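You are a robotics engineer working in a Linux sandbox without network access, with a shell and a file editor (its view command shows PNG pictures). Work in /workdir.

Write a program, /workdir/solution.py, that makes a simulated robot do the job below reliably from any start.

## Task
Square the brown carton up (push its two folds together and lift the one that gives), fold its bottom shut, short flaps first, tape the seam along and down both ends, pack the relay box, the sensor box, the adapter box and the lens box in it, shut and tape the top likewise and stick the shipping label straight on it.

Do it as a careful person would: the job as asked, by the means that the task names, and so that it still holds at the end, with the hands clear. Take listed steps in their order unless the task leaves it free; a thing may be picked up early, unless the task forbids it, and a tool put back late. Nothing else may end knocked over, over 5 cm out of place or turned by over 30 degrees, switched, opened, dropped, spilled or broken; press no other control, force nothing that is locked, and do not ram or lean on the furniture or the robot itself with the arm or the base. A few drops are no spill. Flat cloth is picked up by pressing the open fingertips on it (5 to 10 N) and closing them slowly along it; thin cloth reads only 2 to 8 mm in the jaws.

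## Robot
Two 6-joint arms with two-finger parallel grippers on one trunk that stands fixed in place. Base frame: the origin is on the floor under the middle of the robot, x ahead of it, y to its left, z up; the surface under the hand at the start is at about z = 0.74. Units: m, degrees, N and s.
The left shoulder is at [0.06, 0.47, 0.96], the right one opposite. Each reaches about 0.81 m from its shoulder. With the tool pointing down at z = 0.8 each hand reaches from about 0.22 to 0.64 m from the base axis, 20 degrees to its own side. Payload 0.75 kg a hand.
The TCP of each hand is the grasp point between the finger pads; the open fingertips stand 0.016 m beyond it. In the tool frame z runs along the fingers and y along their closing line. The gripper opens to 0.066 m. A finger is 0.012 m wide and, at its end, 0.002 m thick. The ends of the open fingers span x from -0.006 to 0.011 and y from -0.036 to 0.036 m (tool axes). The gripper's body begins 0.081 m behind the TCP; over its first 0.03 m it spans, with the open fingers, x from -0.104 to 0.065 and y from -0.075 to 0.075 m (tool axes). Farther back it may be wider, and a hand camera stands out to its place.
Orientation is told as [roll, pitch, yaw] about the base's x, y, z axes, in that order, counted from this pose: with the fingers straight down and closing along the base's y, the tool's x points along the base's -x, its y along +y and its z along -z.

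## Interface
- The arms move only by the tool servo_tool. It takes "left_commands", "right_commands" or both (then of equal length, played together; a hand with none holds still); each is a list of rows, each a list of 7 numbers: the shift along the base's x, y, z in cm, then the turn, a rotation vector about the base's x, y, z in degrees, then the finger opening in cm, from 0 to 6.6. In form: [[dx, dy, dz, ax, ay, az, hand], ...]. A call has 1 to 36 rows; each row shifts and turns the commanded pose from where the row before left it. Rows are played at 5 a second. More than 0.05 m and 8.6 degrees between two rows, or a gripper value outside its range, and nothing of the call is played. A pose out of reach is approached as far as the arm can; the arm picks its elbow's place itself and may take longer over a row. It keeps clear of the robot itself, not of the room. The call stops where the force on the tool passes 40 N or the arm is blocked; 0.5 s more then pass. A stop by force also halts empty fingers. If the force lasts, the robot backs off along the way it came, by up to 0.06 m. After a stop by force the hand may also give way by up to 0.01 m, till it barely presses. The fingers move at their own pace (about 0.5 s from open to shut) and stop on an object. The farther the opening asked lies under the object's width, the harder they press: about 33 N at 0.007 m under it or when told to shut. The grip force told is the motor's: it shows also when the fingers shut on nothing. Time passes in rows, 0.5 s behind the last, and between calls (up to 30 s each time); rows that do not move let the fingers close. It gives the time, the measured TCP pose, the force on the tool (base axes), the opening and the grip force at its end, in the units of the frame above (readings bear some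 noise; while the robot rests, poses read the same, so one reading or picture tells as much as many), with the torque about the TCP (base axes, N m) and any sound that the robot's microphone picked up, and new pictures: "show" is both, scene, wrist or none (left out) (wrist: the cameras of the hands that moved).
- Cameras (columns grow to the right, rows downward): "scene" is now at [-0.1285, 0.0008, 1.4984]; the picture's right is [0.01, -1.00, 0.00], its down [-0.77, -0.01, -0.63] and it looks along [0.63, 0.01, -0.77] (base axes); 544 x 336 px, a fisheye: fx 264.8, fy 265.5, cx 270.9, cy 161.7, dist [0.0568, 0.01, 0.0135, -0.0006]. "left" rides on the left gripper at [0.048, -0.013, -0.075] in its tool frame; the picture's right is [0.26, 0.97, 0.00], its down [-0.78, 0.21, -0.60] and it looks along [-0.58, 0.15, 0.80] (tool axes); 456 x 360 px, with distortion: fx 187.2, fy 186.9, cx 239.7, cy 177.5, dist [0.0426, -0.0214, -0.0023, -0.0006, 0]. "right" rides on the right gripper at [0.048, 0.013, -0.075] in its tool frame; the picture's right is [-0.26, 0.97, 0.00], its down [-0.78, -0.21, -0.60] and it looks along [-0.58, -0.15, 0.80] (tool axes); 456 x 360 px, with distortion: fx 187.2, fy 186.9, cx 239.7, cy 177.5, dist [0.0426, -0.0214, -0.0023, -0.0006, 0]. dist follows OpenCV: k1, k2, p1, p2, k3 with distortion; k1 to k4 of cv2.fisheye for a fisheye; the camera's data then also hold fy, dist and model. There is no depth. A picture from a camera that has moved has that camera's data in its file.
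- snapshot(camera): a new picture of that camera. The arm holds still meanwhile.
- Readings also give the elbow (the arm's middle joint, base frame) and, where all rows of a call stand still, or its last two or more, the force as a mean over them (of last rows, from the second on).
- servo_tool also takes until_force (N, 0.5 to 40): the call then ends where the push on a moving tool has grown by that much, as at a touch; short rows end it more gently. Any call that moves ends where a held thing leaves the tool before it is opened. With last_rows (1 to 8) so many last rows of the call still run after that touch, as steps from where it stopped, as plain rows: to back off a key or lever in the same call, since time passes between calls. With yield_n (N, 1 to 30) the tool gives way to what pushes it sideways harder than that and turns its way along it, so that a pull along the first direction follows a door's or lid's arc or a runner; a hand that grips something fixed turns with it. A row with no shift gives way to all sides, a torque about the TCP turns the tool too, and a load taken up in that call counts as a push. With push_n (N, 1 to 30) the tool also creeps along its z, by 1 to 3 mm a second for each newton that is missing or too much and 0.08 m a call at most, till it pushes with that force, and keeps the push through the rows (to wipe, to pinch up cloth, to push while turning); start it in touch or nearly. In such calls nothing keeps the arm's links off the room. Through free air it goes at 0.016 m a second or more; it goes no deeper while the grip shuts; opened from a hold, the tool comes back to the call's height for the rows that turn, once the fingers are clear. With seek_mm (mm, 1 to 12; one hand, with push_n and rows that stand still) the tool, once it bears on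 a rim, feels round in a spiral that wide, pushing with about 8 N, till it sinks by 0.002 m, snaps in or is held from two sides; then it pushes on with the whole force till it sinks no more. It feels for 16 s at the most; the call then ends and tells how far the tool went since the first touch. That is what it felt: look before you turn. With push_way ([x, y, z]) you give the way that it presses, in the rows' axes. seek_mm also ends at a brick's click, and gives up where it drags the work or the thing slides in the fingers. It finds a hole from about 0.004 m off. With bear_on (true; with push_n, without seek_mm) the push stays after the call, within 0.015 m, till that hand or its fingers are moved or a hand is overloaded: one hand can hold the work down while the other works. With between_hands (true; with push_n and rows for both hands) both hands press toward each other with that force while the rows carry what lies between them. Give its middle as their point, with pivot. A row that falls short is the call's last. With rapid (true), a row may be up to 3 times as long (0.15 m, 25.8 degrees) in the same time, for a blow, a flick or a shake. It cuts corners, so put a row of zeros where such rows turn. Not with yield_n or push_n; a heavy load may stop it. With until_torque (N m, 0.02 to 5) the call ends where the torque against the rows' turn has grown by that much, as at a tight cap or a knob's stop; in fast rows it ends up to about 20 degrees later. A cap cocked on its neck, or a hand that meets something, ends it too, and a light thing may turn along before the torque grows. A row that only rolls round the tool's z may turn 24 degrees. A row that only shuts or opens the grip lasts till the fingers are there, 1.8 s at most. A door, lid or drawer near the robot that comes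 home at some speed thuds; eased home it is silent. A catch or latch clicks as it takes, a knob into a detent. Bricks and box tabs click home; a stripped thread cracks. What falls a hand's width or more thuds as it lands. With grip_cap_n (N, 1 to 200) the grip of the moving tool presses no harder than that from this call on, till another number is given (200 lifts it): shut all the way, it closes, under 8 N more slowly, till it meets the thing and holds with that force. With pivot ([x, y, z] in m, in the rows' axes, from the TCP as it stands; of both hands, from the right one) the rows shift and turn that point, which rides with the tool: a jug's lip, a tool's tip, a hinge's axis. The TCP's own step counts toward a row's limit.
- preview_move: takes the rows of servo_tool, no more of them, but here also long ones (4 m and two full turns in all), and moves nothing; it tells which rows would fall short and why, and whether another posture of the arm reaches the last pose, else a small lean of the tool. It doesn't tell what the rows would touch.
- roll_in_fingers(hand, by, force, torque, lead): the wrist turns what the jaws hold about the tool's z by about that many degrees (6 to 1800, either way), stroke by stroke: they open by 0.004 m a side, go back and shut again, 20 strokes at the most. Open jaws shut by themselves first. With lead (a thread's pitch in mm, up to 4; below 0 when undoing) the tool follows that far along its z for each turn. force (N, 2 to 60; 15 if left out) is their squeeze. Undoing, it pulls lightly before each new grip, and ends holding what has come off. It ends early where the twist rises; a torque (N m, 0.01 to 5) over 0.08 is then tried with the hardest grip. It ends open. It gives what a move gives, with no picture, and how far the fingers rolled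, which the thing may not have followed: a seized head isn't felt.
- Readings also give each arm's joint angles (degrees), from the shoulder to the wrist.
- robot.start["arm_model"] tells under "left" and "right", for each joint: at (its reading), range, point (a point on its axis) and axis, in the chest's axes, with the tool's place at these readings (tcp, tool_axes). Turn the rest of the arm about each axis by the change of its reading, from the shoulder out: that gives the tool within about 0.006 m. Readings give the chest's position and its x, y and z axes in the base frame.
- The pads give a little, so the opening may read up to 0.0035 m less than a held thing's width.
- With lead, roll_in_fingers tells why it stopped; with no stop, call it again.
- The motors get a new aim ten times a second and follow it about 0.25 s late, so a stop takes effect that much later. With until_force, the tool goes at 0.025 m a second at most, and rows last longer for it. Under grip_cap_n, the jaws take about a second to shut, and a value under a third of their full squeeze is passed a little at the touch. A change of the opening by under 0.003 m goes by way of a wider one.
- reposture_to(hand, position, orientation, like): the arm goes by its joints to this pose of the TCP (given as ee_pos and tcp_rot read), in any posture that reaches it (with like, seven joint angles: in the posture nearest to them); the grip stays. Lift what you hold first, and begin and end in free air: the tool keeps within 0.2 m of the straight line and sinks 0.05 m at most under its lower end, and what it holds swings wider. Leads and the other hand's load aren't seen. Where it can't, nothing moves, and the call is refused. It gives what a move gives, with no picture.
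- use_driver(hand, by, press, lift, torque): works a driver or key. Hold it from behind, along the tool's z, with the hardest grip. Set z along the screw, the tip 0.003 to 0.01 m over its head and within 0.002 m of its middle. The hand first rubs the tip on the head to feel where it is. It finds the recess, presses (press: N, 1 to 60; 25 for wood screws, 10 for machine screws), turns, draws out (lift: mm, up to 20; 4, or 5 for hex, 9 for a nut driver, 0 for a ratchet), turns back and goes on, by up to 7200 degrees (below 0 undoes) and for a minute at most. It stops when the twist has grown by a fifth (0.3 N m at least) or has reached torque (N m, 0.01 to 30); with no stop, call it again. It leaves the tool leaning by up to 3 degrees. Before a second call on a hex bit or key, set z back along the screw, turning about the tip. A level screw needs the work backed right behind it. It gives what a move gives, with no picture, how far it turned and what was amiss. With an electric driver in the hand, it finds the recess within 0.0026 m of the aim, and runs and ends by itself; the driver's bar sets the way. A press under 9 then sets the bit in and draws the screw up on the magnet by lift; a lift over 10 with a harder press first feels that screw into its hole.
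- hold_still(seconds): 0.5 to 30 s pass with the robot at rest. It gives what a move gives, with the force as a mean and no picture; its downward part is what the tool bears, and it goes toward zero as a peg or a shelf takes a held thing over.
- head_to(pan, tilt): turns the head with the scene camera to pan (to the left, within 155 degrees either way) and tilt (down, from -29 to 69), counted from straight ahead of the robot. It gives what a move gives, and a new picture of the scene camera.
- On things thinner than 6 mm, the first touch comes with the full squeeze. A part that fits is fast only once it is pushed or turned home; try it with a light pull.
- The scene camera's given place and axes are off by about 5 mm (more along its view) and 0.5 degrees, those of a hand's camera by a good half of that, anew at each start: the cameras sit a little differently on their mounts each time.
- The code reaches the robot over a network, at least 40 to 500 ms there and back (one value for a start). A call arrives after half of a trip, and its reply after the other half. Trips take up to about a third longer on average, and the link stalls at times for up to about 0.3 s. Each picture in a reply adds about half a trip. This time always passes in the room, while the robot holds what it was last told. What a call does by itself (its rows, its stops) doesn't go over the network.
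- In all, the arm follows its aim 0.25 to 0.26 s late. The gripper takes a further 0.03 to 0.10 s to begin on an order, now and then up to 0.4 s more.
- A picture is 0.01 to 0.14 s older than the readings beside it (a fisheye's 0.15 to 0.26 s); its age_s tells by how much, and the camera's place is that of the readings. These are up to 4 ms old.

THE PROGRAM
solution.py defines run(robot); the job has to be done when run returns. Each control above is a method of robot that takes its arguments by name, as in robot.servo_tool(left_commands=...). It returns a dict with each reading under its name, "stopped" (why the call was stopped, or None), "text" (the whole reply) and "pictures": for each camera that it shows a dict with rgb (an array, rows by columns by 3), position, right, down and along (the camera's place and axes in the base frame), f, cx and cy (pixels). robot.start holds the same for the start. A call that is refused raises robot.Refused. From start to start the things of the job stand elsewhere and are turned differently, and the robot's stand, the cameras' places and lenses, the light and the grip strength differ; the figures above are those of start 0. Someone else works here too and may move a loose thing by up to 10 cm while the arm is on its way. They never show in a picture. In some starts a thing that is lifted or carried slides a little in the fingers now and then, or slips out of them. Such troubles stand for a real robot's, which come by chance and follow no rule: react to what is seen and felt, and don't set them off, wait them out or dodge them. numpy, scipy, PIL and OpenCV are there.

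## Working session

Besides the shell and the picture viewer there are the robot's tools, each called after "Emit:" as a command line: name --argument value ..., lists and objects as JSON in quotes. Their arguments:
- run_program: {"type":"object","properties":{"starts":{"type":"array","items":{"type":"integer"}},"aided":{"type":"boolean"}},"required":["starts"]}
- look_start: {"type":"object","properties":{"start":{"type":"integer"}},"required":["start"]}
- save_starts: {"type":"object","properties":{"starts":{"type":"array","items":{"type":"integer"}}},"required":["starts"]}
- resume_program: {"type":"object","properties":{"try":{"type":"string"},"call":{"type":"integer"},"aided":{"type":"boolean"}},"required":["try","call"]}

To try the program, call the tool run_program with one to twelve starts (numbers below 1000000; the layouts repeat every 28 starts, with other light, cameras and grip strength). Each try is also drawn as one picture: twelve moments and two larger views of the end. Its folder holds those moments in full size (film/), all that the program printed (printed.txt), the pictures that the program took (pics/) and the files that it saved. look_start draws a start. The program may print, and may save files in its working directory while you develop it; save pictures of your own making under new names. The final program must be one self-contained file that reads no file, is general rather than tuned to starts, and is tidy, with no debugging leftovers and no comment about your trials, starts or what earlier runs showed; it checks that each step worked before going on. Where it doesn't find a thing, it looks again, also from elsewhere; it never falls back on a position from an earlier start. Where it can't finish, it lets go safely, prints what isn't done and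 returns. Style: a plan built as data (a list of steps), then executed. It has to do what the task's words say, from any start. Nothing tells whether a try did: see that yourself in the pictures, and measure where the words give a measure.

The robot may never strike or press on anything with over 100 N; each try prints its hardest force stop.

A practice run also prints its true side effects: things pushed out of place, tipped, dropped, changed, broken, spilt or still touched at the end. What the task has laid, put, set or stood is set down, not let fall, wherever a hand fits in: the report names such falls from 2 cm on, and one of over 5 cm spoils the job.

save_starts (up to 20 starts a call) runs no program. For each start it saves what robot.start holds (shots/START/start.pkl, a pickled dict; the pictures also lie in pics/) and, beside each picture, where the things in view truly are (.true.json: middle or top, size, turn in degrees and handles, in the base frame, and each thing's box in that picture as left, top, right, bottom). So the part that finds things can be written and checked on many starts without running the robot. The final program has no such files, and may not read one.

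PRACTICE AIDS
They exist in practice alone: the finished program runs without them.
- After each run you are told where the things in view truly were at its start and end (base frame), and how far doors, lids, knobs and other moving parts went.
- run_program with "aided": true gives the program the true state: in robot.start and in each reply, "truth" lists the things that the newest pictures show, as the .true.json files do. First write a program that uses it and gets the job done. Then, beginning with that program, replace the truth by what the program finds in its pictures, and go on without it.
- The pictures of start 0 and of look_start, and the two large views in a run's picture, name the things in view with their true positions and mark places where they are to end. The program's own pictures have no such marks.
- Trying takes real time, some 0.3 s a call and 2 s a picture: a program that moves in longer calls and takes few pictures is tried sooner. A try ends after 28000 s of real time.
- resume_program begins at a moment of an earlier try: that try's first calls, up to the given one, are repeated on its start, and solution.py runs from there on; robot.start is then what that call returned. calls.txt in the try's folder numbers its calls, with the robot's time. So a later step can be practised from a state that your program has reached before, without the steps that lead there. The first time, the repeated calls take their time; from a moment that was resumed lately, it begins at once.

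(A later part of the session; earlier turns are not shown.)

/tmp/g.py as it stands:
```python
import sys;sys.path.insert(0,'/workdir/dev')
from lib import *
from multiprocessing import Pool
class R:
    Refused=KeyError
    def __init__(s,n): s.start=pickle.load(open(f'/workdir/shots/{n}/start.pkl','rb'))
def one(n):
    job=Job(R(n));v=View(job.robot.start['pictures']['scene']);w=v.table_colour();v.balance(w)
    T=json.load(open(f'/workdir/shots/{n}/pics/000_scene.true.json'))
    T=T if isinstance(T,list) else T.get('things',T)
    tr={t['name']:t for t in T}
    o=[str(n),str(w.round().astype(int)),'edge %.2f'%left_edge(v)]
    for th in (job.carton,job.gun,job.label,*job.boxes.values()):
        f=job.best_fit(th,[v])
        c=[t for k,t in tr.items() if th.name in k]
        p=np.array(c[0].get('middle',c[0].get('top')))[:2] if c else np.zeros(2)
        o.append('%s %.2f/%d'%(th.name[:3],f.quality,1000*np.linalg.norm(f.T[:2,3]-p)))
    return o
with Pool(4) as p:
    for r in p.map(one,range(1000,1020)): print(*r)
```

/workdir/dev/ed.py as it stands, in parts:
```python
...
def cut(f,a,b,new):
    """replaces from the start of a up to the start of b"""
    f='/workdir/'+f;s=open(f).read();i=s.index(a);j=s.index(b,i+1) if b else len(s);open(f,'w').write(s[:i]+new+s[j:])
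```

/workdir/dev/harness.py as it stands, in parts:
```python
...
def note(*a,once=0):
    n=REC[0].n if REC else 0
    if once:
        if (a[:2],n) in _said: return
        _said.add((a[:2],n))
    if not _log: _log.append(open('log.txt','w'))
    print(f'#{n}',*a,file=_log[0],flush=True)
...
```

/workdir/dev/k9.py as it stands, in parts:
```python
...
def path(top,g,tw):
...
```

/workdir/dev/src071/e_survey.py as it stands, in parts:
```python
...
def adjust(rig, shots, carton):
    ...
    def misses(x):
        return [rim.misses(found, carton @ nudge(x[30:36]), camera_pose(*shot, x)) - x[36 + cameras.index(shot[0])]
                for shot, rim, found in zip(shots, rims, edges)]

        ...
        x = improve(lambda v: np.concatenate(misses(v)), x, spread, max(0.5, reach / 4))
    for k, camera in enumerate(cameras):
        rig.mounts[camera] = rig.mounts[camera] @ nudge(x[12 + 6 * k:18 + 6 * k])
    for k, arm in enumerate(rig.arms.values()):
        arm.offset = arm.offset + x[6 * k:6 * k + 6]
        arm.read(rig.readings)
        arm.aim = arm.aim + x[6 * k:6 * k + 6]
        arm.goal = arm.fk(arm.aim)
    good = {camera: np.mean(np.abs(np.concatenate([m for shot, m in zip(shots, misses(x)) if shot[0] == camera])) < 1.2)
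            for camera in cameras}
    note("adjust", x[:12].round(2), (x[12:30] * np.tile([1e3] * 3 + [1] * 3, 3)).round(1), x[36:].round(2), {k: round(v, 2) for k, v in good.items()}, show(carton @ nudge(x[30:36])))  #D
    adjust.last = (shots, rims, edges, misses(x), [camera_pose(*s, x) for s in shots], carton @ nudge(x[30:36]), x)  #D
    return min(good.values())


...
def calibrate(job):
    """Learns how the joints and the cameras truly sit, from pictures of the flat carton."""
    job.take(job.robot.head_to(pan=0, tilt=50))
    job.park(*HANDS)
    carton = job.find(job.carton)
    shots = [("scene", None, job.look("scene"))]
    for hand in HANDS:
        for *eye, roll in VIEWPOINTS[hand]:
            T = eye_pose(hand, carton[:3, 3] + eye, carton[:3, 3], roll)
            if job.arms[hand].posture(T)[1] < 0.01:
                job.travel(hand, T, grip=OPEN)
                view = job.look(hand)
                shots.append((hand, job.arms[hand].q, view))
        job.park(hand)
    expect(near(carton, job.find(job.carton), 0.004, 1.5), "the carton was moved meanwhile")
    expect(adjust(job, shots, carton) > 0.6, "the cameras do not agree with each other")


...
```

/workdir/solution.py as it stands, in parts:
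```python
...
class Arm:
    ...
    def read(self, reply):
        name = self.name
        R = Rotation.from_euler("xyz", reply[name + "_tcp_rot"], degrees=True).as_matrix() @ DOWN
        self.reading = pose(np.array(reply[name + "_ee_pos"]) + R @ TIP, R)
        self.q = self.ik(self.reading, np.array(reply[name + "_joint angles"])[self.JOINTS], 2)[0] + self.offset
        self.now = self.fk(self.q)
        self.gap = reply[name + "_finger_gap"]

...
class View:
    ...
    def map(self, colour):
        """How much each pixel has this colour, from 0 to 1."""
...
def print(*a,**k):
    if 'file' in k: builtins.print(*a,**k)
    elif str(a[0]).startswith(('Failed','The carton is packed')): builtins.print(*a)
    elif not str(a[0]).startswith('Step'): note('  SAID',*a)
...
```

```bash
cd /workdir; cat > /tmp/e.py <<'E'
import sys;sys.path.insert(0,'/workdir/dev')
from ed import *
cut('src/e_survey.py','    good = {camera: np.mean(np.abs(np.concatenate','    note("adjust"','''    good = {}
    for camera in cameras:
        errors = np.concatenate([part for shot, part in zip(shots, misses(x)) if shot[0] == camera])
        outline = sum(len(rim.points) for shot, rim in zip(shots, rims) if shot[0] == camera)
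        good[camera] = np.sum(np.abs(errors) < 1.2) / max(len(errors), 0.35 * outline)
''')
E
python3 /tmp/e.py; sed -n 28,52p src/e_survey.py; head -c 900 shots/1000/pics/000_scene.true.json; echo; sed -i "s/p=np.array(c\[0\].get('middle',c\[0\].get('top')))\[:2\] if c else np.zeros(2)/p=np.array(next(v for v in c[0].values() if isinstance(v,list) and len(v)==3))[:2] if c else np.zeros(2)/" /tmp/g.py; time python3 /tmp/g.py
```

```text
        k = cameras.index(camera)
        moved = np.eye(4) if q is None else rig.arms[camera].fk(q + x[6 * k:6 * k + 6]) @ inv(rig.arms[camera].fk(q))
        return moved @ view.T @ nudge(x[12 + 6 * k:18 + 6 * k])

    def misses(x):
        return [rim.misses(found, carton @ nudge(x[30:36]), camera_pose(*shot, x)) - x[36 + cameras.index(shot[0])]
                for shot, rim, found in zip(shots, rims, edges)]

    rims = [Rim(flat_carton(), carton, view, 3.0 if q is None else 6.0) for _, q, view in shots]
    for reach in (32, 24, 16, 10, 6, 3, 2.5, 2):
        edges = [rim.edges(carton @ nudge(x[30:36]), reach, camera_pose(*shot, x)) for shot, rim in zip(shots, rims)]
        x = improve(lambda v: np.concatenate(misses(v)), x, spread, max(0.5, reach / 4))
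    for k, camera in enumerate(cameras):
        rig.mounts[camera] = rig.mounts[camera] @ nudge(x[12 + 6 * k:18 + 6 * k])
    for k, arm in enumerate(rig.arms.values()):
        arm.offset = arm.offset + x[6 * k:6 * k + 6]
        arm.read(rig.readings)
        arm.aim = arm.aim + x[6 * k:6 * k + 6]
        arm.goal = arm.fk(arm.aim)
    good = {}
    for camera in cameras:
        errors = np.concatenate([part for shot, part in zip(shots, misses(x)) if shot[0] == camera])
        outline = sum(len(rim.points) for shot, rim in zip(shots, rims) if shot[0] == camera)
        good[camera] = np.sum(np.abs(errors) < 1.2) / max(len(errors), 0.35 * outline)
    note("adjust", x[:12].round(2), (x[12:30] * np.tile([1e3] * 3 + [1] * 3, 3)).round(1), x[36:].round(2), {k: round(v, 2) for k, v in good.items()}, show(carton @ nudge(x[30:36])))  #D
{"time_s": 0.0, "things": [{"name": "brown carton", "centre": [0.41, 0.03, 0.742], "size": [0.21, 0.101, 0.004], "yaw": -90.0, "tilt": 0, "foot_top_z": [0.74, 0.743]}, {"name": "relay box", "centre": [0.47, 0.22, 0.755], "size": [0.1, 0.056, 0.03], "yaw": 3.0, "tilt": 0, "foot_top_z": [0.74, 0.77], "box": [125, 205, 147, 239]}, {"name": "brown carton inside", "top": [0.365, 0.03, 0.818], "size": [0.198, 0.138], "yaw": -90.0}, {"name": "sensor box", "centre": [0.335, 0.22, 0.756], "size": [0.095, 0.05, 0.032], "yaw": -2.0, "tilt": 0, "foot_top_z": [0.74, 0.772], "box": [129, 237, 150, 273]}, {"name": "adapter box", "centre": [0.605, 0.08, 0.757], "size": [0.075, 0.054, 0.034], "yaw": -86.0, "tilt": 0, "foot_top_z": [0.74, 0.774], "box": [156, 172, 179, 193]}, {"name": "lens box", "centre": [0.595, 0.21, 0.762], "size": [0.06, 0.048, 0.045], "yaw": -5.0, "tilt": 0, "foot_top_z": [0.74, 0.7
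1000 [203 198 191] edge 0.30 car 0.94/68 tap 0.93/142 lab 0.76/121 rel 0.84/7 sen 0.92/7 ada 0.91/9 len 0.88/7
1001 [244 246 245] edge 0.29 car 0.99/72 tap 0.93/142 lab 0.74/172 rel 0.82/8 sen 0.96/8 ada 0.89/10 len 0.85/10
1002 [216 211 209] edge 0.30 car 0.97/74 tap 0.90/153 lab 0.62/185 rel 0.82/5 sen 0.79/4 ada 0.84/7 len 0.88/9
1003 [213 219 221] edge 0.29 car 0.96/85 tap 0.85/174 lab 0.69/86 rel 0.69/20 sen 0.81/15 ada 0.91/24 len 0.85/24
1004 [196 194 199] edge 0.29 car 0.97/74 tap 0.92/142 lab 0.57/115 rel 0.57/6 sen 0.50/7 ada 0.78/10 len 0.82/8
1005 [196 199 193] edge 0.29 car 0.98/80 tap 0.89/156 lab 0.54/98 rel 0.80/12 sen 0.98/11 ada 0.84/12 len 0.85/14
1006 [252 253 255] edge 0.30 car 0.83/82 tap 0.92/148 lab 0.77/236 rel 0.78/5 sen 0.74/5 ada 0.73/7 len 0.94/6
1007 [235 226 225] edge 0.29 car 0.95/74 tap 0.93/153 lab 0.59/4 rel 0.84/2 sen 0.93/2 ada 0.96/2 len 0.93/2
1008 [201 213 218] edge 0.30 car 0.97/74 tap 0.92/151 lab 0.58/174 rel 0.58/2 sen 0.94/1 ada 0.93/4 len 1.00/4
1009 [251 249 254] edge 0.30 car 0.88/72 tap 0.81/141 lab 0.68/184 rel 0.63/10 sen 0.81/10 ada 0.81/14 len 0.86/12
1010 [192 203 205] edge 0.28 car 0.97/86 tap 0.91/164 lab 0.63/96 rel 0.82/15 sen 0.94/13 ada 0.90/16 len 0.79/16
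1011 [220 221 219] edge 0.29 car 0.93/87 tap 0.83/149 lab 0.74/9 rel 0.51/1 sen 0.34/1 ada 0.93/1 len 0.83/1
1012 [222 219 208] edge 0.31 car 0.75/68 tap 0.90/165 lab 0.58/242 rel 0.76/23 sen 0.92/21 ada 0.93/25 len 0.76/29
1013 [250 242 233] edge 0.29 car 0.93/90 tap 0.91/160 lab 0.63/109 rel 0.81/5 sen 0.85/5 ada 0.93/5 len 0.56/3
1014 [177 180 181] edge 0.29 car 0.94/77 tap 0.87/147 lab 0.86/7 rel 0.39/7 sen 0.98/8 ada 0.79/8 len 0.70/10
1015 [212 210 216] edge 0.31 car 0.94/67 tap 0.82/162 lab 1.00/18 rel 0.55/14 sen 0.94/13 ada 0.90/19 len 0.88/18
1016 [232 227 223] edge 0.30 car 0.94/69 tap 0.92/155 lab 0.96/7 rel 0.73/10 sen 0.69/10 ada 0.90/11 len 0.87/12
1017 [197 209 226] edge 0.28 car 0.94/87 tap 0.89/158 lab 0.64/74 rel 0.78/14 sen 0.95/11 ada 0.91/13 len 0.67/13
1018 [201 203 202] edge 0.30 car 0.91/67 tap 0.84/147 lab 0.95/9 rel 0.81/8 sen 0.88/8 ada 0.90/9 len 0.70/10
1019 [212 219 220] edge 0.30 car 0.95/71 tap 0.76/742 lab 0.85/7 rel 0.62/4 sen 0.94/4 ada 0.91/4 len 0.78/4
real	1m51.703s
user	3m25.194s
sys	0m11.474s
```

```bash
cd /workdir; sed -i 's/adjust(job, shots, carton) > 0.6,/adjust(job, shots, carton) > 0.65,/' src/e_survey.py; rm -rf dev/src073; cp -r src dev/src073; sh dev/make.sh; timeout 500 python3 dev/dry.py 0 2>&1 | tail -5; sh dev/make.sh final; python3 -c "
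import ast;s=open('solution.py').read();ast.parse(s);print(max(map(len,s.split('\n'))),len(s.split('\n')),'#D' in s,'note(' in s)"; python3 -m pyflakes solution.py 2>&1 | head
```

```text
#257 label (304.3 83.5 896.0 y107.0) 1 twist 0.0 None None
#262 == look at the label t=826 03:32:05
#263 label on (0.0 0.0 0.0 y0.0) 1
#263 == clear the hands t=831 03:32:05
#264 END t=832 03:32:05
120 2106 False False
python3.13: No module named pyflakes
```

Emit:
run_program --starts '[103,112,113,114,115,116,117,118,119,120,121,122]'

```text
start 103: the program ran to its end; ended at 1052 s after 438 calls; force stops 0; side effects: none; picture: runs/074_start103/film.png
truly, at the start (base frame, m): brown carton middle [0.41, 0.03, 0.742], turned -90.0 degrees; relay box middle [0.47, 0.22, 0.755], turned 3.0 degrees; brown carton inside top [0.365, 0.03, 0.818], turned -90.0 degrees; sensor box middle [0.335, 0.22, 0.756], turned -2.0 degrees; adapter box middle [0.605, 0.08, 0.757], turned -86.0 degrees; lens box middle [0.595, 0.21, 0.762], turned -5.0 degrees; shipping label middle [0.635, -0.115, 0.815], turned -90.0 degrees; brown carton back wall middle [0.41, -0.12, 0.751], turned to 178.0 degrees (shut 90.0, open 0.0); brown carton back bottom flap middle [0.321, -0.12, 0.751], turned to 0.0 degrees (shut 90.0, open 0.0); brown carton back top flap middle [0.499, -0.12, 0.751], turned to 0.0 degrees (shut 90.0, open 0.0); red tape gun middle [0.459, -0.313, 0.769], turned 5.0 degrees; brown carton front bottom flap middle [0.321, 0.03, 0.742], turned to 0.0 degrees (shut 90.0, open 0.0); brown carton left wall middle [0.41, 0.06, 0.748], turned to 2.0 degrees (shut 90.0, open 0.0); brown carton front top flap middle [0.499, 0.03, 0.742], turned to 0.0 degrees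 (shut 90.0, open 0.0); brown carton left bottom flap middle [0.325, 0.06, 0.748], turned to 0.0 degrees (shut 90.0, open 0.0); brown carton left top flap middle [0.495, 0.06, 0.748], turned to 0.0 degrees (shut 90.0, open 0.0)
truly, at the end (base frame, m): brown carton middle [0.397, 0.116, 0.792], turned -68.0 degrees; shipping label middle [0.313, 0.06, 0.845], turned 21.0 degrees; brown carton right top flap middle [0.351, 0.027, 0.839], turned to 90.0 degrees (shut 90.0, open 0.0); brown carton right wall middle [0.364, -0.009, 0.792], turned to 92.2 degrees (shut 90.0, open 0.0); brown carton back top flap middle [0.288, 0.079, 0.843], turned to 90.3 degrees (shut 90.0, open 0.0); brown carton front top flap middle [0.362, 0.102, 0.843], turned to 90.2 degrees (shut 90.0, open 0.0); brown carton back wall middle [0.252, 0.065, 0.792], turned to 87.8 degrees (shut 90.0, open 0.0); brown carton left top flap middle [0.298, 0.154, 0.839], turned to 90.0 degrees (shut 90.0, open 0.0); brown carton left wall middle [0.285, 0.19, 0.792], turned to 92.2 degrees (shut 90.0, open 0.0); red tape gun middle [0.458, -0.313, 0.769], turned 4.0 degrees; label feeder middle [0.661, -0.115, 0.777], turned -90.0 degrees
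truly, parts that move: brown carton back wall turns from 90 (shut) to 0 (open) degrees: 178 at the start, 45 to 178 on the way, 87.8 at the end; brown carton back bottom flap turns from 90 (shut) to 0 (open) degrees: 0 at the start, 0 to 90.3 on the way, 90 at the end; brown carton back top flap turns from 90 (shut) to 0 (open) degrees: 0 at the start, -58.8 to 90.3 on the way, 90.3 at the end; brown carton front bottom flap turns from 90 (shut) to 0 (open) degrees: 0 at the start, 0 to 90.3 on the way, 90 at the end; brown carton left wall turns from 90 (shut) to 0 (open) degrees: 2 at the start, 2 to 135 on the way, 92.2 at the end; brown carton front top flap turns from 90 (shut) to 0 (open) degrees: 0 at the start, -63.6 to 90.3 on the way, 90.2 at the end; brown carton left bottom flap turns from 90 (shut) to 0 (open) degrees: 0 at the start, 0 to 133.9 on the way, 89.7 at the end; brown carton left top flap turns from 90 (shut) to 0 (open) degrees: 0 at the start, 0 to 118.8 on the way, 90 at the end
Step 1: calibrate the arms and cameras.
Step 2: find the things.
Step 3: make room for the carton.
Step 4: square the carton up.
Step 5: stand it bottom up.
Step 6: fold the short bottom flaps.
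Step 7: fold the long bottom flaps.
Step 8: tape the bottom seam from one end.
Step 9: turn the carton a quarter round.
Step 10: turn it another quarter.
Step 11: tape the bottom seam from the other end.
Step 12: turn the carton upright.
Step 13: spread the long top flaps.
Step 14: pack the relay box.
Step 15: pack the sensor box.
Step 16: draw the lens box near.
Step 17: pack the adapter box.
Trouble: stopped in row 7 (left hand): the held thing left the tool.
Step 18: pack the lens box.
Step 19: set the carton straight.
Step 20: fold the short top flaps.
Step 21: fold the long top flaps.
Step 22: tape the top seam from one end.
Step 23: turn the carton a quarter round.
Step 24: turn it another quarter.
Step 25: tape the top seam from the other end.
Step 26: make room for the label.
Step 27: take the label.
Step 28: stick the label on.
Step 29: look at the label.
Step 30: clear the hands.
The carton is packed, taped and labelled.

start 112: the program ran to its end; ended at 908 s after 420 calls; force stops 0; side effects: none; picture: runs/074_start112/film.png
truly, at the start (base frame, m): brown carton middle [0.381, 0.029, 0.742], turned -77.0 degrees; relay box middle [0.463, 0.218, 0.755], turned 30.0 degrees; brown carton inside top [0.338, 0.019, 0.818], turned -77.0 degrees; sensor box middle [0.338, 0.2, 0.756], turned 4.0 degrees; adapter box middle [0.638, 0.064, 0.757], turned -84.0 degrees; lens box middle [0.594, 0.232, 0.762], turned -28.0 degrees; shipping label middle [0.624, -0.143, 0.815], turned -77.0 degrees; brown carton back bottom flap middle [0.327, -0.137, 0.751], turned to 0.0 degrees (shut 90.0, open 0.0); brown carton back wall middle [0.414, -0.118, 0.751], turned to 178.0 degrees (shut 90.0, open 0.0); brown carton front bottom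 flap middle [0.294, 0.009, 0.742], turned to 0.0 degrees (shut 90.0, open 0.0); brown carton left bottom flap middle [0.292, 0.04, 0.748], turned to 0.0 degrees (shut 90.0, open 0.0); brown carton back top flap middle [0.5, -0.098, 0.751], turned to 0.0 degrees (shut 90.0, open 0.0); brown carton left wall middle [0.375, 0.058, 0.748], turned to 2.0 degrees (shut 90.0, open 0.0); red tape gun middle [0.429, -0.308, 0.769], turned 6.0 degrees; brown carton front top flap middle [0.468, 0.048, 0.742], turned to 0.0 degrees (shut 90.0, open 0.0); brown carton left top flap middle [0.458, 0.076, 0.748], turned to 0.0 degrees (shut 90.0, open 0.0)
truly, at the end (base frame, m): brown carton middle [0.401, 0.107, 0.792], turned -73.0 degrees; shipping label middle [0.304, 0.058, 0.845], turned 15.0 degrees; brown carton right top flap middle [0.348, 0.022, 0.839], turned to 90.0 degrees (shut 90.0, open 0.0); brown carton right wall middle [0.358, -0.015, 0.792], turned to 92.2 degrees (shut 90.0, open 0.0); brown carton back top flap middle [0.289, 0.079, 0.843], turned to 90.3 degrees (shut 90.0, open 0.0); brown carton front top flap middle [0.365, 0.096, 0.843], turned to 90.3 degrees (shut 90.0, open 0.0); brown carton back wall middle [0.253, 0.068, 0.792], turned to 87.8 degrees (shut 90.0, open 0.0); brown carton left top flap middle [0.305, 0.152, 0.839], turned to 90.0 degrees (shut 90.0, open 0.0); brown carton left wall middle [0.296, 0.189, 0.792], turned to 92.2 degrees (shut 90.0, open 0.0); red tape gun middle [0.433, -0.311, 0.769], turned 6.0 degrees; label feeder middle [0.649, -0.137, 0.777], turned -77.0 degrees
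truly, parts that move: brown carton back bottom flap turns from 90 (shut) to 0 (open) degrees: 0 at the start, -0.2 to 90.3 on the way, 90 at the end; brown carton back wall turns from 90 (shut) to 0 (open) degrees: 178 at the start, 45 to 178 on the way, 87.8 at the end; brown carton front bottom flap turns from 90 (shut) to 0 (open) degrees: 0 at the start, 0 to 90.3 on the way, 90 at the end; brown carton left bottom flap turns from 90 (shut) to 0 (open) degrees: 0 at the start, 0 to 134.7 on the way, 89.7 at the end; brown carton back top flap turns from 90 (shut) to 0 (open) degrees: 0 at the start, -61 to 90.3 on the way, 90.3 at the end; brown carton left wall turns from 90 (shut) to 0 (open) degrees: 2 at the start, 2 to 135 on the way, 92.2 at the end; brown carton front top flap turns from 90 (shut) to 0 (open) degrees: 0 at the start, -62.1 to 90.3 on the way, 90.3 at the end; brown carton left top flap turns from 90 (shut) to 0 (open) degrees: 0 at the start, 0 to 119.4 on the way, 90 at the end
Step 1: calibrate the arms and cameras.
Step 2: find the things.
Step 3: make room for the carton.
Step 4: square the carton up.
Step 5: stand it bottom up.
Step 6: fold the short bottom flaps.
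Step 7: fold the long bottom flaps.
Step 8: tape the bottom seam from one end.
Step 9: turn the carton a quarter round.
Step 10: turn it another quarter.
Step 11: tape the bottom seam from the other end.
Step 12: turn the carton upright.
Step 13: spread the long top flaps.
Step 14: pack the relay box.
Step 15: pack the sensor box.
Step 16: draw the lens box near.
Step 17: pack the adapter box.
Step 18: pack the lens box.
Step 19: set the carton straight.
Step 20: fold the short top flaps.
Step 21: fold the long top flaps.
Step 22: tape the top seam from one end.
Step 23: turn the carton a quarter round.
Step 24: turn it another quarter.
Step 25: tape the top seam from the other end.
Step 26: make room for the label.
Step 27: take the label.
Step 28: stick the label on.
Step 29: look at the label.
Step 30: clear the hands.
The carton is packed, taped and labelled.

start 113: the program ran to its end; ended at 1102 s after 427 calls; force stops 0; side effects: none; picture: runs/074_start113/film.png
truly, at the start (base frame, m): brown carton middle [0.417, 0.009, 0.742], turned -88.0 degrees; relay box middle [0.459, 0.214, 0.755], turned 2.0 degrees; brown carton inside top [0.373, 0.007, 0.818], turned -88.0 degrees; sensor box middle [0.342, 0.193, 0.756], turned -12.0 degrees; adapter box middle [0.65, 0.117, 0.757], turned -81.0 degrees; lens box middle [0.608, 0.206, 0.762], turned -7.0 degrees; shipping label middle [0.631, -0.11, 0.815], turned -80.0 degrees; brown carton left bottom flap middle [0.331, 0.036, 0.748], turned to 0.0 degrees (shut 90.0, open 0.0); brown carton left wall middle [0.416, 0.039, 0.748], turned to 2.0 degrees (shut 90.0, open 0.0); brown carton front bottom flap middle [0.328, 0.006, 0.742], turned to 0.0 degrees (shut 90.0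, open 0.0); brown carton left top flap middle [0.501, 0.042, 0.748], turned to 0.0 degrees (shut 90.0, open 0.0); brown carton back bottom flap middle [0.333, -0.144, 0.751], turned to 0.0 degrees (shut 90.0, open 0.0); brown carton front top flap middle [0.506, 0.012, 0.742], turned to 0.0 degrees (shut 90.0, open 0.0); brown carton back wall middle [0.422, -0.141, 0.751], turned to 178.0 degrees (shut 90.0, open 0.0); brown carton back top flap middle [0.511, -0.138, 0.751], turned to 0.0 degrees (shut 90.0, open 0.0); red tape gun middle [0.416, -0.311, 0.769], turned 4.0 degrees
truly, at the end (base frame, m): brown carton middle [0.417, 0.105, 0.792], turned -72.0 degrees; shipping label middle [0.318, 0.055, 0.845], turned 18.0 degrees; brown carton right top flap middle [0.366, 0.02, 0.839], turned to 90.0 degrees (shut 90.0, open 0.0); brown carton right wall middle [0.376, -0.017, 0.792], turned to 92.2 degrees (shut 90.0, open 0.0); brown carton back top flap middle [0.306, 0.076, 0.843], turned to 90.3 degrees (shut 90.0, open 0.0); brown carton front top flap middle [0.381, 0.094, 0.843], turned to 90.2 degrees (shut 90.0, open 0.0); brown carton back wall middle [0.269, 0.065, 0.792], turned to 87.8 degrees (shut 90.0, open 0.0); brown carton left top flap middle [0.321, 0.15, 0.839], turned to 90.0 degrees (shut 90.0, open 0.0); red tape gun middle [0.418, -0.317, 0.769], turned 3.0 degrees; brown carton left wall middle [0.311, 0.187, 0.792], turned to 92.2 degrees (shut 90.0, open 0.0); label feeder middle [0.657, -0.105, 0.777], turned -80.0 degrees
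truly, parts that move: brown carton left bottom flap turns from 90 (shut) to 0 (open) degrees: 0 at the start, 0 to 137.3 on the way, 89.7 at the end; brown carton left wall turns from 90 (shut) to 0 (open) degrees: 2 at the start, 2 to 135 on the way, 92.2 at the end; brown carton front bottom flap turns from 90 (shut) to 0 (open) degrees: 0 at the start, 0 to 90.3 on the way, 90 at the end; brown carton left top flap turns from 90 (shut) to 0 (open) degrees: 0 at the start, 0 to 121.4 on the way, 90 at the end; brown carton back bottom flap turns from 90 (shut) to 0 (open) degrees: 0 at the start, 0 to 90.3 on the way, 90 at the end; brown carton front top flap turns from 90 (shut) to 0 (open) degrees: 0 at the start, -67.6 to 90.3 on the way, 90.2 at the end; brown carton back wall turns from 90 (shut) to 0 (open) degrees: 178 at the start, 45 to 178 on the way, 87.8 at the end; brown carton back top flap turns from 90 (shut) to 0 (open) degrees: 0 at the start, -57.8 to 90.3 on the way, 90.3 at the end
Step 1: calibrate the arms and cameras.
Step 2: find the things.
Step 3: make room for the carton.
Step 4: square the carton up.
Step 5: stand it bottom up.
Step 6: fold the short bottom flaps.
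Step 7: fold the long bottom flaps.
Step 8: tape the bottom seam from one end.
Step 9: turn the carton a quarter round.
Step 10: turn it another quarter.
Step 11: tape the bottom seam from the other end.
Step 12: turn the carton upright.
Step 13: spread the long top flaps.
Step 14: pack the relay box.
Step 15: pack the sensor box.
Step 16: draw the lens box near.
Step 17: pack the adapter box.
Step 18: pack the lens box.
Step 19: set the carton straight.
Step 20: fold the short top flaps.
Step 21: fold the long top flaps.
Step 22: tape the top seam from one end.
Step 23: turn the carton a quarter round.
Step 24: turn it another quarter.
Step 25: tape the top seam from the other end.
Step 26: make room for the label.
Step 27: take the label.
Step 28: stick the label on.
Step 29: look at the label.
Step 30: clear the hands.
The carton is packed, taped and labelled.

start 114: the program ran to its end; ended at 1053 s after 414 calls; force stops 0; side effects: none; picture: runs/074_start114/film.png
truly, at the start (base frame, m): brown carton middle [0.378, 0.049, 0.742], turned -89.0 degrees; relay box middle [0.495, 0.196, 0.755], turned 2.0 degrees; brown carton inside top [0.333, 0.049, 0.818], turned -89.0 degrees; sensor box middle [0.336, 0.225, 0.756], turned 10.0 degrees; adapter box middle [0.61, 0.071, 0.757], turned -99.0 degrees; lens box middle [0.643, 0.176, 0.762], turned 2.0 degrees; shipping label middle [0.651, -0.126, 0.815], turned -72.0 degrees; brown carton back wall middle [0.379, -0.101, 0.751], turned to 178.0 degrees (shut 90.0, open 0.0); brown carton back bottom flap middle [0.29, -0.102, 0.751], turned to 0.0 degrees (shut 90.0, open 0.0); brown carton back top flap middle [0.468, -0.1, 0.751], turned to 0.0 degrees (shut 90.0, open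 0.0); brown carton front bottom flap middle [0.289, 0.048, 0.742], turned to 0.0 degrees (shut 90.0, open 0.0); red tape gun middle [0.418, -0.297, 0.769], turned 3.0 degrees; brown carton left wall middle [0.377, 0.079, 0.748], turned to 2.0 degrees (shut 90.0, open 0.0); brown carton left bottom flap middle [0.292, 0.078, 0.748], turned to 0.0 degrees (shut 90.0, open 0.0); brown carton front top flap middle [0.466, 0.05, 0.742], turned to 0.0 degrees (shut 90.0, open 0.0); brown carton left top flap middle [0.462, 0.08, 0.748], turned to 0.0 degrees (shut 90.0, open 0.0)
truly, at the end (base frame, m): brown carton middle [0.41, 0.111, 0.792], turned -70.0 degrees; shipping label middle [0.318, 0.061, 0.845], turned 20.0 degrees; brown carton right top flap middle [0.361, 0.024, 0.839], turned to 90.0 degrees (shut 90.0, open 0.0); brown carton right wall middle [0.373, -0.013, 0.792], turned to 92.2 degrees (shut 90.0, open 0.0); brown carton back top flap middle [0.299, 0.078, 0.843], turned to 90.3 degrees (shut 90.0, open 0.0); brown carton front top flap middle [0.374, 0.098, 0.843], turned to 90.2 degrees (shut 90.0, open 0.0); brown carton back wall middle [0.263, 0.064, 0.792], turned to 87.8 degrees (shut 90.0, open 0.0); brown carton left top flap middle [0.312, 0.152, 0.839], turned to 90.0 degrees (shut 90.0, open 0.0); red tape gun middle [0.417, -0.3, 0.769], turned 4.0 degrees; brown carton left wall middle [0.3, 0.188, 0.792], turned to 92.2 degrees (shut 90.0, open 0.0); label feeder middle [0.676, -0.118, 0.777], turned -72.0 degrees
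truly, parts that move: brown carton back wall turns from 90 (shut) to 0 (open) degrees: 178 at the start, 45 to 178 on the way, 87.8 at the end; brown carton back bottom flap turns from 90 (shut) to 0 (open) degrees: 0 at the start, 0 to 90.3 on the way, 90 at the end; brown carton back top flap turns from 90 (shut) to 0 (open) degrees: 0 at the start, -62.2 to 90.3 on the way, 90.3 at the end; brown carton front bottom flap turns from 90 (shut) to 0 (open) degrees: 0 at the start, 0 to 90.3 on the way, 90 at the end; brown carton left wall turns from 90 (shut) to 0 (open) degrees: 2 at the start, 2 to 135 on the way, 92.2 at the end; brown carton left bottom flap turns from 90 (shut) to 0 (open) degrees: 0 at the start, 0 to 139.1 on the way, 89.7 at the end; brown carton front top flap turns from 90 (shut) to 0 (open) degrees: 0 at the start, -65.2 to 90.3 on the way, 90.2 at the end; brown carton left top flap turns from 90 (shut) to 0 (open) degrees: 0 at the start, 0 to 115.5 on the way, 90 at the end
Step 1: calibrate the arms and cameras.
Step 2: find the things.
Step 3: make room for the carton.
Step 4: square the carton up.
Step 5: stand it bottom up.
Step 6: fold the short bottom flaps.
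Step 7: fold the long bottom flaps.
Step 8: tape the bottom seam from one end.
Step 9: turn the carton a quarter round.
Step 10: turn it another quarter.
Step 11: tape the bottom seam from the other end.
Step 12: turn the carton upright.
Step 13: spread the long top flaps.
Step 14: pack the relay box.
Step 15: pack the sensor box.
Step 16: draw the lens box near.
Step 17: pack the adapter box.
Step 18: pack the lens box.
Step 19: set the carton straight.
Step 20: fold the short top flaps.
Step 21: fold the long top flaps.
Step 22: tape the top seam from one end.
Step 23: turn the carton a quarter round.
Step 24: turn it another quarter.
Step 25: tape the top seam from the other end.
Step 26: make room for the label.
Step 27: take the label.
Step 28: stick the label on.
Step 29: look at the label.
Step 30: clear the hands.
The carton is packed, taped and labelled.

start 115: the program ran to its end; ended at 1018 s after 414 calls; force stops 0; side effects: none; picture: runs/074_start115/film.png
truly, at the start (base frame, m): relay box middle [0.492, 0.213, 0.755], turned 8.0 degrees; brown carton inside top [0.391, 0.017, 0.818], turned -84.0 degrees; sensor box middle [0.328, 0.209, 0.756], turned 31.0 degrees; adapter box middle [0.617, 0.133, 0.757], turned -72.0 degrees; lens box middle [0.599, 0.224, 0.762], turned 1.0 degrees; shipping label middle [0.63, -0.112, 0.815], turned -79.0 degrees; brown carton back bottom flap middle [0.362, -0.137, 0.751], turned to 0.0 degrees (shut 90.0, open 0.0); brown carton back wall middle [0.45, -0.128, 0.751], turned to 178.0 degrees (shut 90.0, open 0.0); brown carton front bottom flap middle [0.347, 0.012, 0.742], turned to 0.0 degrees (shut 90.0, open 0.0); brown carton left bottom flap middle [0.348, 0.043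, 0.748], turned to 0.0 degrees (shut 90.0, open 0.0); brown carton left wall middle [0.432, 0.051, 0.748], turned to 2.0 degrees (shut 90.0, open 0.0); brown carton back top flap middle [0.538, -0.12, 0.751], turned to 0.0 degrees (shut 90.0, open 0.0); red tape gun middle [0.479, -0.299, 0.769], turned 9.0 degrees; brown carton front top flap middle [0.524, 0.03, 0.742], turned to 0.0 degrees (shut 90.0, open 0.0); brown carton left top flap middle [0.517, 0.059, 0.748], turned to 0.0 degrees (shut 90.0, open 0.0); label feeder middle [0.656, -0.107, 0.777], turned -79.0 degrees
truly, at the end (base frame, m): brown carton middle [0.389, 0.109, 0.792], turned -72.0 degrees; shipping label middle [0.296, 0.06, 0.845], turned 16.0 degrees; brown carton right top flap middle [0.337, 0.023, 0.839], turned to 90.0 degrees (shut 90.0, open 0.0); brown carton right wall middle [0.348, -0.014, 0.792], turned to 91.9 degrees (shut 90.0, open 0.0); brown carton back top flap middle [0.278, 0.079, 0.843], turned to 90.3 degrees (shut 90.0, open 0.0); brown carton front top flap middle [0.353, 0.098, 0.843], turned to 90.3 degrees (shut 90.0, open 0.0); brown carton back wall middle [0.241, 0.067, 0.792], turned to 88.1 degrees (shut 90.0, open 0.0); brown carton left top flap middle [0.293, 0.153, 0.839], turned to 90.0 degrees (shut 90.0, open 0.0); brown carton left wall middle [0.282, 0.19, 0.792], turned to 91.9 degrees (shut 90.0, open 0.0); red tape gun middle [0.48, -0.307, 0.769], turned 12.0 degrees; label feeder middle [0.656, -0.107, 0.777], turned -79.0 degrees
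truly, parts that move: brown carton back bottom flap turns from 90 (shut) to 0 (open) degrees: 0 at the start, -0.1 to 90.3 on the way, 90 at the end; brown carton back wall turns from 90 (shut) to 0 (open) degrees: 178 at the start, 45 to 178 on the way, 88.1 at the end; brown carton front bottom flap turns from 90 (shut) to 0 (open) degrees: 0 at the start, 0 to 90.3 on the way, 90 at the end; brown carton left bottom flap turns from 90 (shut) to 0 (open) degrees: 0 at the start, 0 to 136.7 on the way, 89.7 at the end; brown carton left wall turns from 90 (shut) to 0 (open) degrees: 2 at the start, 2 to 135 on the way, 91.9 at the end; brown carton back top flap turns from 90 (shut) to 0 (open) degrees: 0 at the start, -61.1 to 90.3 on the way, 90.3 at the end; brown carton front top flap turns from 90 (shut) to 0 (open) degrees: 0 at the start, -66.6 to 90.3 on the way, 90.3 at the end; brown carton left top flap turns from 90 (shut) to 0 (open) degrees: 0 at the start, 0 to 122 on the way, 90 at the end
Step 1: calibrate the arms and cameras.
Step 2: find the things.
Step 3: make room for the carton.
Step 4: square the carton up.
Step 5: stand it bottom up.
Step 6: fold the short bottom flaps.
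Step 7: fold the long bottom flaps.
Step 8: tape the bottom seam from one end.
Step 9: turn the carton a quarter round.
Step 10: turn it another quarter.
Step 11: tape the bottom seam from the other end.
Step 12: turn the carton upright.
Step 13: spread the long top flaps.
Step 14: pack the relay box.
Step 15: pack the sensor box.
Step 16: draw the lens box near.
Step 17: pack the adapter box.
Step 18: pack the lens box.
Step 19: set the carton straight.
Step 20: fold the short top flaps.
Step 21: fold the long top flaps.
Step 22: tape the top seam from one end.
Step 23: turn the carton a quarter round.
Step 24: turn it another quarter.
Step 25: tape the top seam from the other end.
Step 26: make room for the label.
Step 27: take the label.
Step 28: stick the label on.
Step 29: look at the label.
Step 30: clear the hands.
The carton is packed, taped and labelled.

start 116: the program ran to its end; ended at 931 s after 417 calls; force stops 0; side effects: none; picture: runs/074_start116/film.png
truly, at the start (base frame, m): brown carton middle [0.345, 0.023, 0.742], turned -81.0 degrees; relay box middle [0.482, 0.182, 0.755], turned 3.0 degrees; brown carton inside top [0.301, 0.016, 0.818], turned -81.0 degrees; sensor box middle [0.356, 0.232, 0.756], turned 0.0 degrees; adapter box middle [0.606, 0.094, 0.757], turned -72.0 degrees; lens box middle [0.643, 0.211, 0.762], turned 10.0 degrees; shipping label middle [0.659, -0.119, 0.815], turned -70.0 degrees; brown carton back wall middle [0.368, -0.125, 0.751], turned to 178.0 degrees (shut 90.0, open 0.0); brown carton back bottom flap middle [0.28, -0.139, 0.751], turned to 0.0 degrees (shut 90.0, open 0.0); brown carton back top flap middle [0.456, -0.112, 0.751], turned to 0.0 degrees (shut 90.0,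 open 0.0); brown carton front bottom flap middle [0.257, 0.009, 0.742], turned to 0.0 degrees (shut 90.0, open 0.0); brown carton left wall middle [0.341, 0.053, 0.748], turned to 2.0 degrees (shut 90.0, open 0.0); brown carton left bottom flap middle [0.257, 0.04, 0.748], turned to 0.0 degrees (shut 90.0, open 0.0); brown carton front top flap middle [0.433, 0.036, 0.742], turned to 0.0 degrees (shut 90.0, open 0.0); brown carton left top flap middle [0.425, 0.066, 0.748], turned to 0.0 degrees (shut 90.0, open 0.0); red tape gun middle [0.451, -0.302, 0.769], turned 9.0 degrees
truly, at the end (base frame, m): brown carton middle [0.406, 0.113, 0.792], turned -70.0 degrees; shipping label middle [0.317, 0.063, 0.845], turned 18.0 degrees; brown carton right top flap middle [0.357, 0.026, 0.839], turned to 90.0 degrees (shut 90.0, open 0.0); brown carton right wall middle [0.368, -0.011, 0.792], turned to 92.1 degrees (shut 90.0, open 0.0); brown carton back top flap middle [0.295, 0.08, 0.843], turned to 90.3 degrees (shut 90.0, open 0.0); brown carton front top flap middle [0.37, 0.1, 0.843], turned to 90.2 degrees (shut 90.0, open 0.0); brown carton back wall middle [0.259, 0.067, 0.792], turned to 87.9 degrees (shut 90.0, open 0.0); brown carton left top flap middle [0.308, 0.154, 0.839], turned to 90.0 degrees (shut 90.0, open 0.0); brown carton left wall middle [0.296, 0.191, 0.792], turned to 92.1 degrees (shut 90.0, open 0.0); red tape gun middle [0.45, -0.303, 0.769], turned 9.0 degrees; label feeder middle [0.684, -0.11, 0.777], turned -70.0 degrees
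truly, parts that move: brown carton back wall turns from 90 (shut) to 0 (open) degrees: 178 at the start, 45 to 178 on the way, 87.9 at the end; brown carton back bottom flap turns from 90 (shut) to 0 (open) degrees: 0 at the start, 0 to 90.3 on the way, 90 at the end; brown carton back top flap turns from 90 (shut) to 0 (open) degrees: 0 at the start, -61.7 to 90.3 on the way, 90.3 at the end; brown carton front bottom flap turns from 90 (shut) to 0 (open) degrees: 0 at the start, 0 to 90.3 on the way, 90 at the end; brown carton left wall turns from 90 (shut) to 0 (open) degrees: 2 at the start, 2 to 135 on the way, 92.1 at the end; brown carton left bottom flap turns from 90 (shut) to 0 (open) degrees: 0 at the start, 0 to 139.8 on the way, 89.7 at the end; brown carton front top flap turns from 90 (shut) to 0 (open) degrees: 0 at the start, -64.2 to 90.3 on the way, 90.2 at the end; brown carton left top flap turns from 90 (shut) to 0 (open) degrees: 0 at the start, 0 to 120 on the way, 90 at the end
Step 1: calibrate the arms and cameras.
Step 2: find the things.
Step 3: make room for the carton.
Step 4: square the carton up.
Step 5: stand it bottom up.
Step 6: fold the short bottom flaps.
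Step 7: fold the long bottom flaps.
Step 8: tape the bottom seam from one end.
Step 9: turn the carton a quarter round.
Step 10: turn it another quarter.
Step 11: tape the bottom seam from the other end.
Step 12: turn the carton upright.
Step 13: spread the long top flaps.
Step 14: pack the relay box.
Step 15: pack the sensor box.
Step 16: draw the lens box near.
Step 17: pack the adapter box.
Step 18: pack the lens box.
Step 19: set the carton straight.
Step 20: fold the short top flaps.
Step 21: fold the long top flaps.
Step 22: tape the top seam from one end.
Step 23: turn the carton a quarter round.
Step 24: turn it another quarter.
Step 25: tape the top seam from the other end.
Step 26: make room for the label.
Step 27: take the label.
Step 28: stick the label on.
Step 29: look at the label.
Step 30: clear the hands.
The carton is packed, taped and labelled.

start 117: the program ran to its end; ended at 1117 s after 410 calls; force stops 0; side effects: none; picture: runs/074_start117/film.png
truly, at the start (base frame, m): brown carton middle [0.402, 0.022, 0.742], turned -109.0 degrees; relay box middle [0.474, 0.197, 0.755], turned -1.0 degrees; brown carton inside top [0.36, 0.036, 0.818], turned -109.0 degrees; sensor box middle [0.35, 0.23, 0.756], turned 15.0 degrees; adapter box middle [0.632, 0.107, 0.757], turned -60.0 degrees; lens box middle [0.623, 0.21, 0.762], turned 23.0 degrees; shipping label middle [0.672, -0.107, 0.815], turned -105.0 degrees; brown carton back wall middle [0.353, -0.12, 0.751], turned to 178.0 degrees (shut 90.0, open 0.0); brown carton back bottom flap middle [0.269, -0.091, 0.751], turned to 0.0 degrees (shut 90.0, open 0.0); brown carton back top flap middle [0.437, -0.149, 0.751], turned to 0.0 degrees (shut 90.0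, open 0.0); brown carton left wall middle [0.412, 0.05, 0.748], turned to 2.0 degrees (shut 90.0, open 0.0); brown carton front bottom flap middle [0.318, 0.051, 0.742], turned to 0.0 degrees (shut 90.0, open 0.0); brown carton left bottom flap middle [0.332, 0.078, 0.748], turned to 0.0 degrees (shut 90.0, open 0.0); brown carton front top flap middle [0.486, -0.008, 0.742], turned to 0.0 degrees (shut 90.0, open 0.0); brown carton left top flap middle [0.492, 0.022, 0.748], turned to 0.0 degrees (shut 90.0, open 0.0); red tape gun middle [0.464, -0.293, 0.769], turned 2.0 degrees
truly, at the end (base frame, m): brown carton middle [0.403, 0.109, 0.792], turned -71.0 degrees; shipping label middle [0.311, 0.058, 0.845], turned 20.0 degrees; brown carton right top flap middle [0.354, 0.022, 0.839], turned to 90.0 degrees (shut 90.0, open 0.0); brown carton right wall middle [0.365, -0.014, 0.792], turned to 92.2 degrees (shut 90.0, open 0.0); brown carton back top flap middle [0.292, 0.077, 0.843], turned to 90.3 degrees (shut 90.0, open 0.0); brown carton front top flap middle [0.367, 0.097, 0.843], turned to 90.3 degrees (shut 90.0, open 0.0); brown carton back wall middle [0.256, 0.064, 0.792], turned to 87.8 degrees (shut 90.0, open 0.0); brown carton left top flap middle [0.306, 0.151, 0.839], turned to 90.0 degrees (shut 90.0, open 0.0); brown carton left wall middle [0.294, 0.188, 0.792], turned to 92.2 degrees (shut 90.0, open 0.0); red tape gun middle [0.463, -0.296, 0.769], turned 2.0 degrees; label feeder middle [0.697, -0.113, 0.777], turned -105.0 degrees
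truly, parts that move: brown carton back wall turns from 90 (shut) to 0 (open) degrees: 178 at the start, 45 to 178 on the way, 87.8 at the end; brown carton back bottom flap turns from 90 (shut) to 0 (open) degrees: 0 at the start, -0.2 to 90.3 on the way, 90 at the end; brown carton back top flap turns from 90 (shut) to 0 (open) degrees: 0 at the start, -61.9 to 90.3 on the way, 90.3 at the end; brown carton left wall turns from 90 (shut) to 0 (open) degrees: 2 at the start, 2 to 135 on the way, 92.2 at the end; brown carton front bottom flap turns from 90 (shut) to 0 (open) degrees: 0 at the start, 0 to 90.3 on the way, 90 at the end; brown carton left bottom flap turns from 90 (shut) to 0 (open) degrees: 0 at the start, 0 to 139.8 on the way, 89.7 at the end; brown carton front top flap turns from 90 (shut) to 0 (open) degrees: 0 at the start, -64.1 to 90.3 on the way, 90.3 at the end; brown carton left top flap turns from 90 (shut) to 0 (open) degrees: 0 at the start, 0 to 122.2 on the way, 90 at the end
Step 1: calibrate the arms and cameras.
Step 2: find the things.
Step 3: make room for the carton.
Step 4: square the carton up.
Step 5: stand it bottom up.
Step 6: fold the short bottom flaps.
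Step 7: fold the long bottom flaps.
Step 8: tape the bottom seam from one end.
Step 9: turn the carton a quarter round.
Step 10: turn it another quarter.
Step 11: tape the bottom seam from the other end.
Step 12: turn the carton upright.
Step 13: spread the long top flaps.
Step 14: pack the relay box.
Step 15: pack the sensor box.
Step 16: draw the lens box near.
Step 17: pack the adapter box.
Step 18: pack the lens box.
Step 19: set the carton straight.
Step 20: fold the short top flaps.
Step 21: fold the long top flaps.
Step 22: tape the top seam from one end.
Step 23: turn the carton a quarter round.
Step 24: turn it another quarter.
Step 25: tape the top seam from the other end.
Step 26: make room for the label.
Step 27: take the label.
Step 28: stick the label on.
Step 29: look at the label.
Step 30: clear the hands.
The carton is packed, taped and labelled.

start 118: the program ran to its end; ended at 1205 s after 476 calls; force stops 0; side effects: none; picture: runs/074_start118/film.png
truly, at the start (base frame, m): brown carton middle [0.405, 0.027, 0.742], turned -103.0 degrees; relay box middle [0.461, 0.191, 0.755], turned 6.0 degrees; brown carton inside top [0.362, 0.037, 0.818], turned -103.0 degrees; sensor box middle [0.334, 0.202, 0.756], turned -26.0 degrees; adapter box middle [0.654, 0.119, 0.757], turned -85.0 degrees; lens box middle [0.567, 0.222, 0.762], turned 6.0 degrees; shipping label middle [0.609, -0.105, 0.815], turned -76.0 degrees; brown carton back wall middle [0.371, -0.119, 0.751], turned to 178.0 degrees (shut 90.0, open 0.0); brown carton back bottom flap middle [0.285, -0.099, 0.751], turned to 0.0 degrees (shut 90.0, open 0.0); brown carton left bottom flap middle [0.329, 0.076, 0.748], turned to 0.0 degrees (shut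 90.0, open 0.0); brown carton back top flap middle [0.458, -0.139, 0.751], turned to 0.0 degrees (shut 90.0, open 0.0); brown carton left wall middle [0.412, 0.056, 0.748], turned to 2.0 degrees (shut 90.0, open 0.0); brown carton front bottom flap middle [0.318, 0.047, 0.742], turned to 0.0 degrees (shut 90.0, open 0.0); brown carton front top flap middle [0.492, 0.007, 0.742], turned to 0.0 degrees (shut 90.0, open 0.0); brown carton left top flap middle [0.495, 0.037, 0.748], turned to 0.0 degrees (shut 90.0, open 0.0); red tape gun middle [0.475, -0.295, 0.769], turned 1.0 degrees
truly, at the end (base frame, m): brown carton middle [0.401, 0.114, 0.792], turned -71.0 degrees; shipping label middle [0.31, 0.06, 0.845], turned 17.0 degrees; brown carton right top flap middle [0.351, 0.027, 0.839], turned to 90.0 degrees (shut 90.0, open 0.0); brown carton right wall middle [0.361, -0.009, 0.792], turned to 92.2 degrees (shut 90.0, open 0.0); brown carton back top flap middle [0.29, 0.082, 0.843], turned to 90.3 degrees (shut 90.0, open 0.0); brown carton front top flap middle [0.365, 0.101, 0.843], turned to 90.2 degrees (shut 90.0, open 0.0); brown carton back wall middle [0.254, 0.07, 0.792], turned to 87.8 degrees (shut 90.0, open 0.0); brown carton left top flap middle [0.304, 0.157, 0.839], turned to 90.0 degrees (shut 90.0, open 0.0); brown carton left wall middle [0.293, 0.193, 0.792], turned to 92.2 degrees (shut 90.0, open 0.0); red tape gun middle [0.477, -0.299, 0.769], turned 0.0 degrees; label feeder middle [0.635, -0.099, 0.777], turned -76.0 degrees
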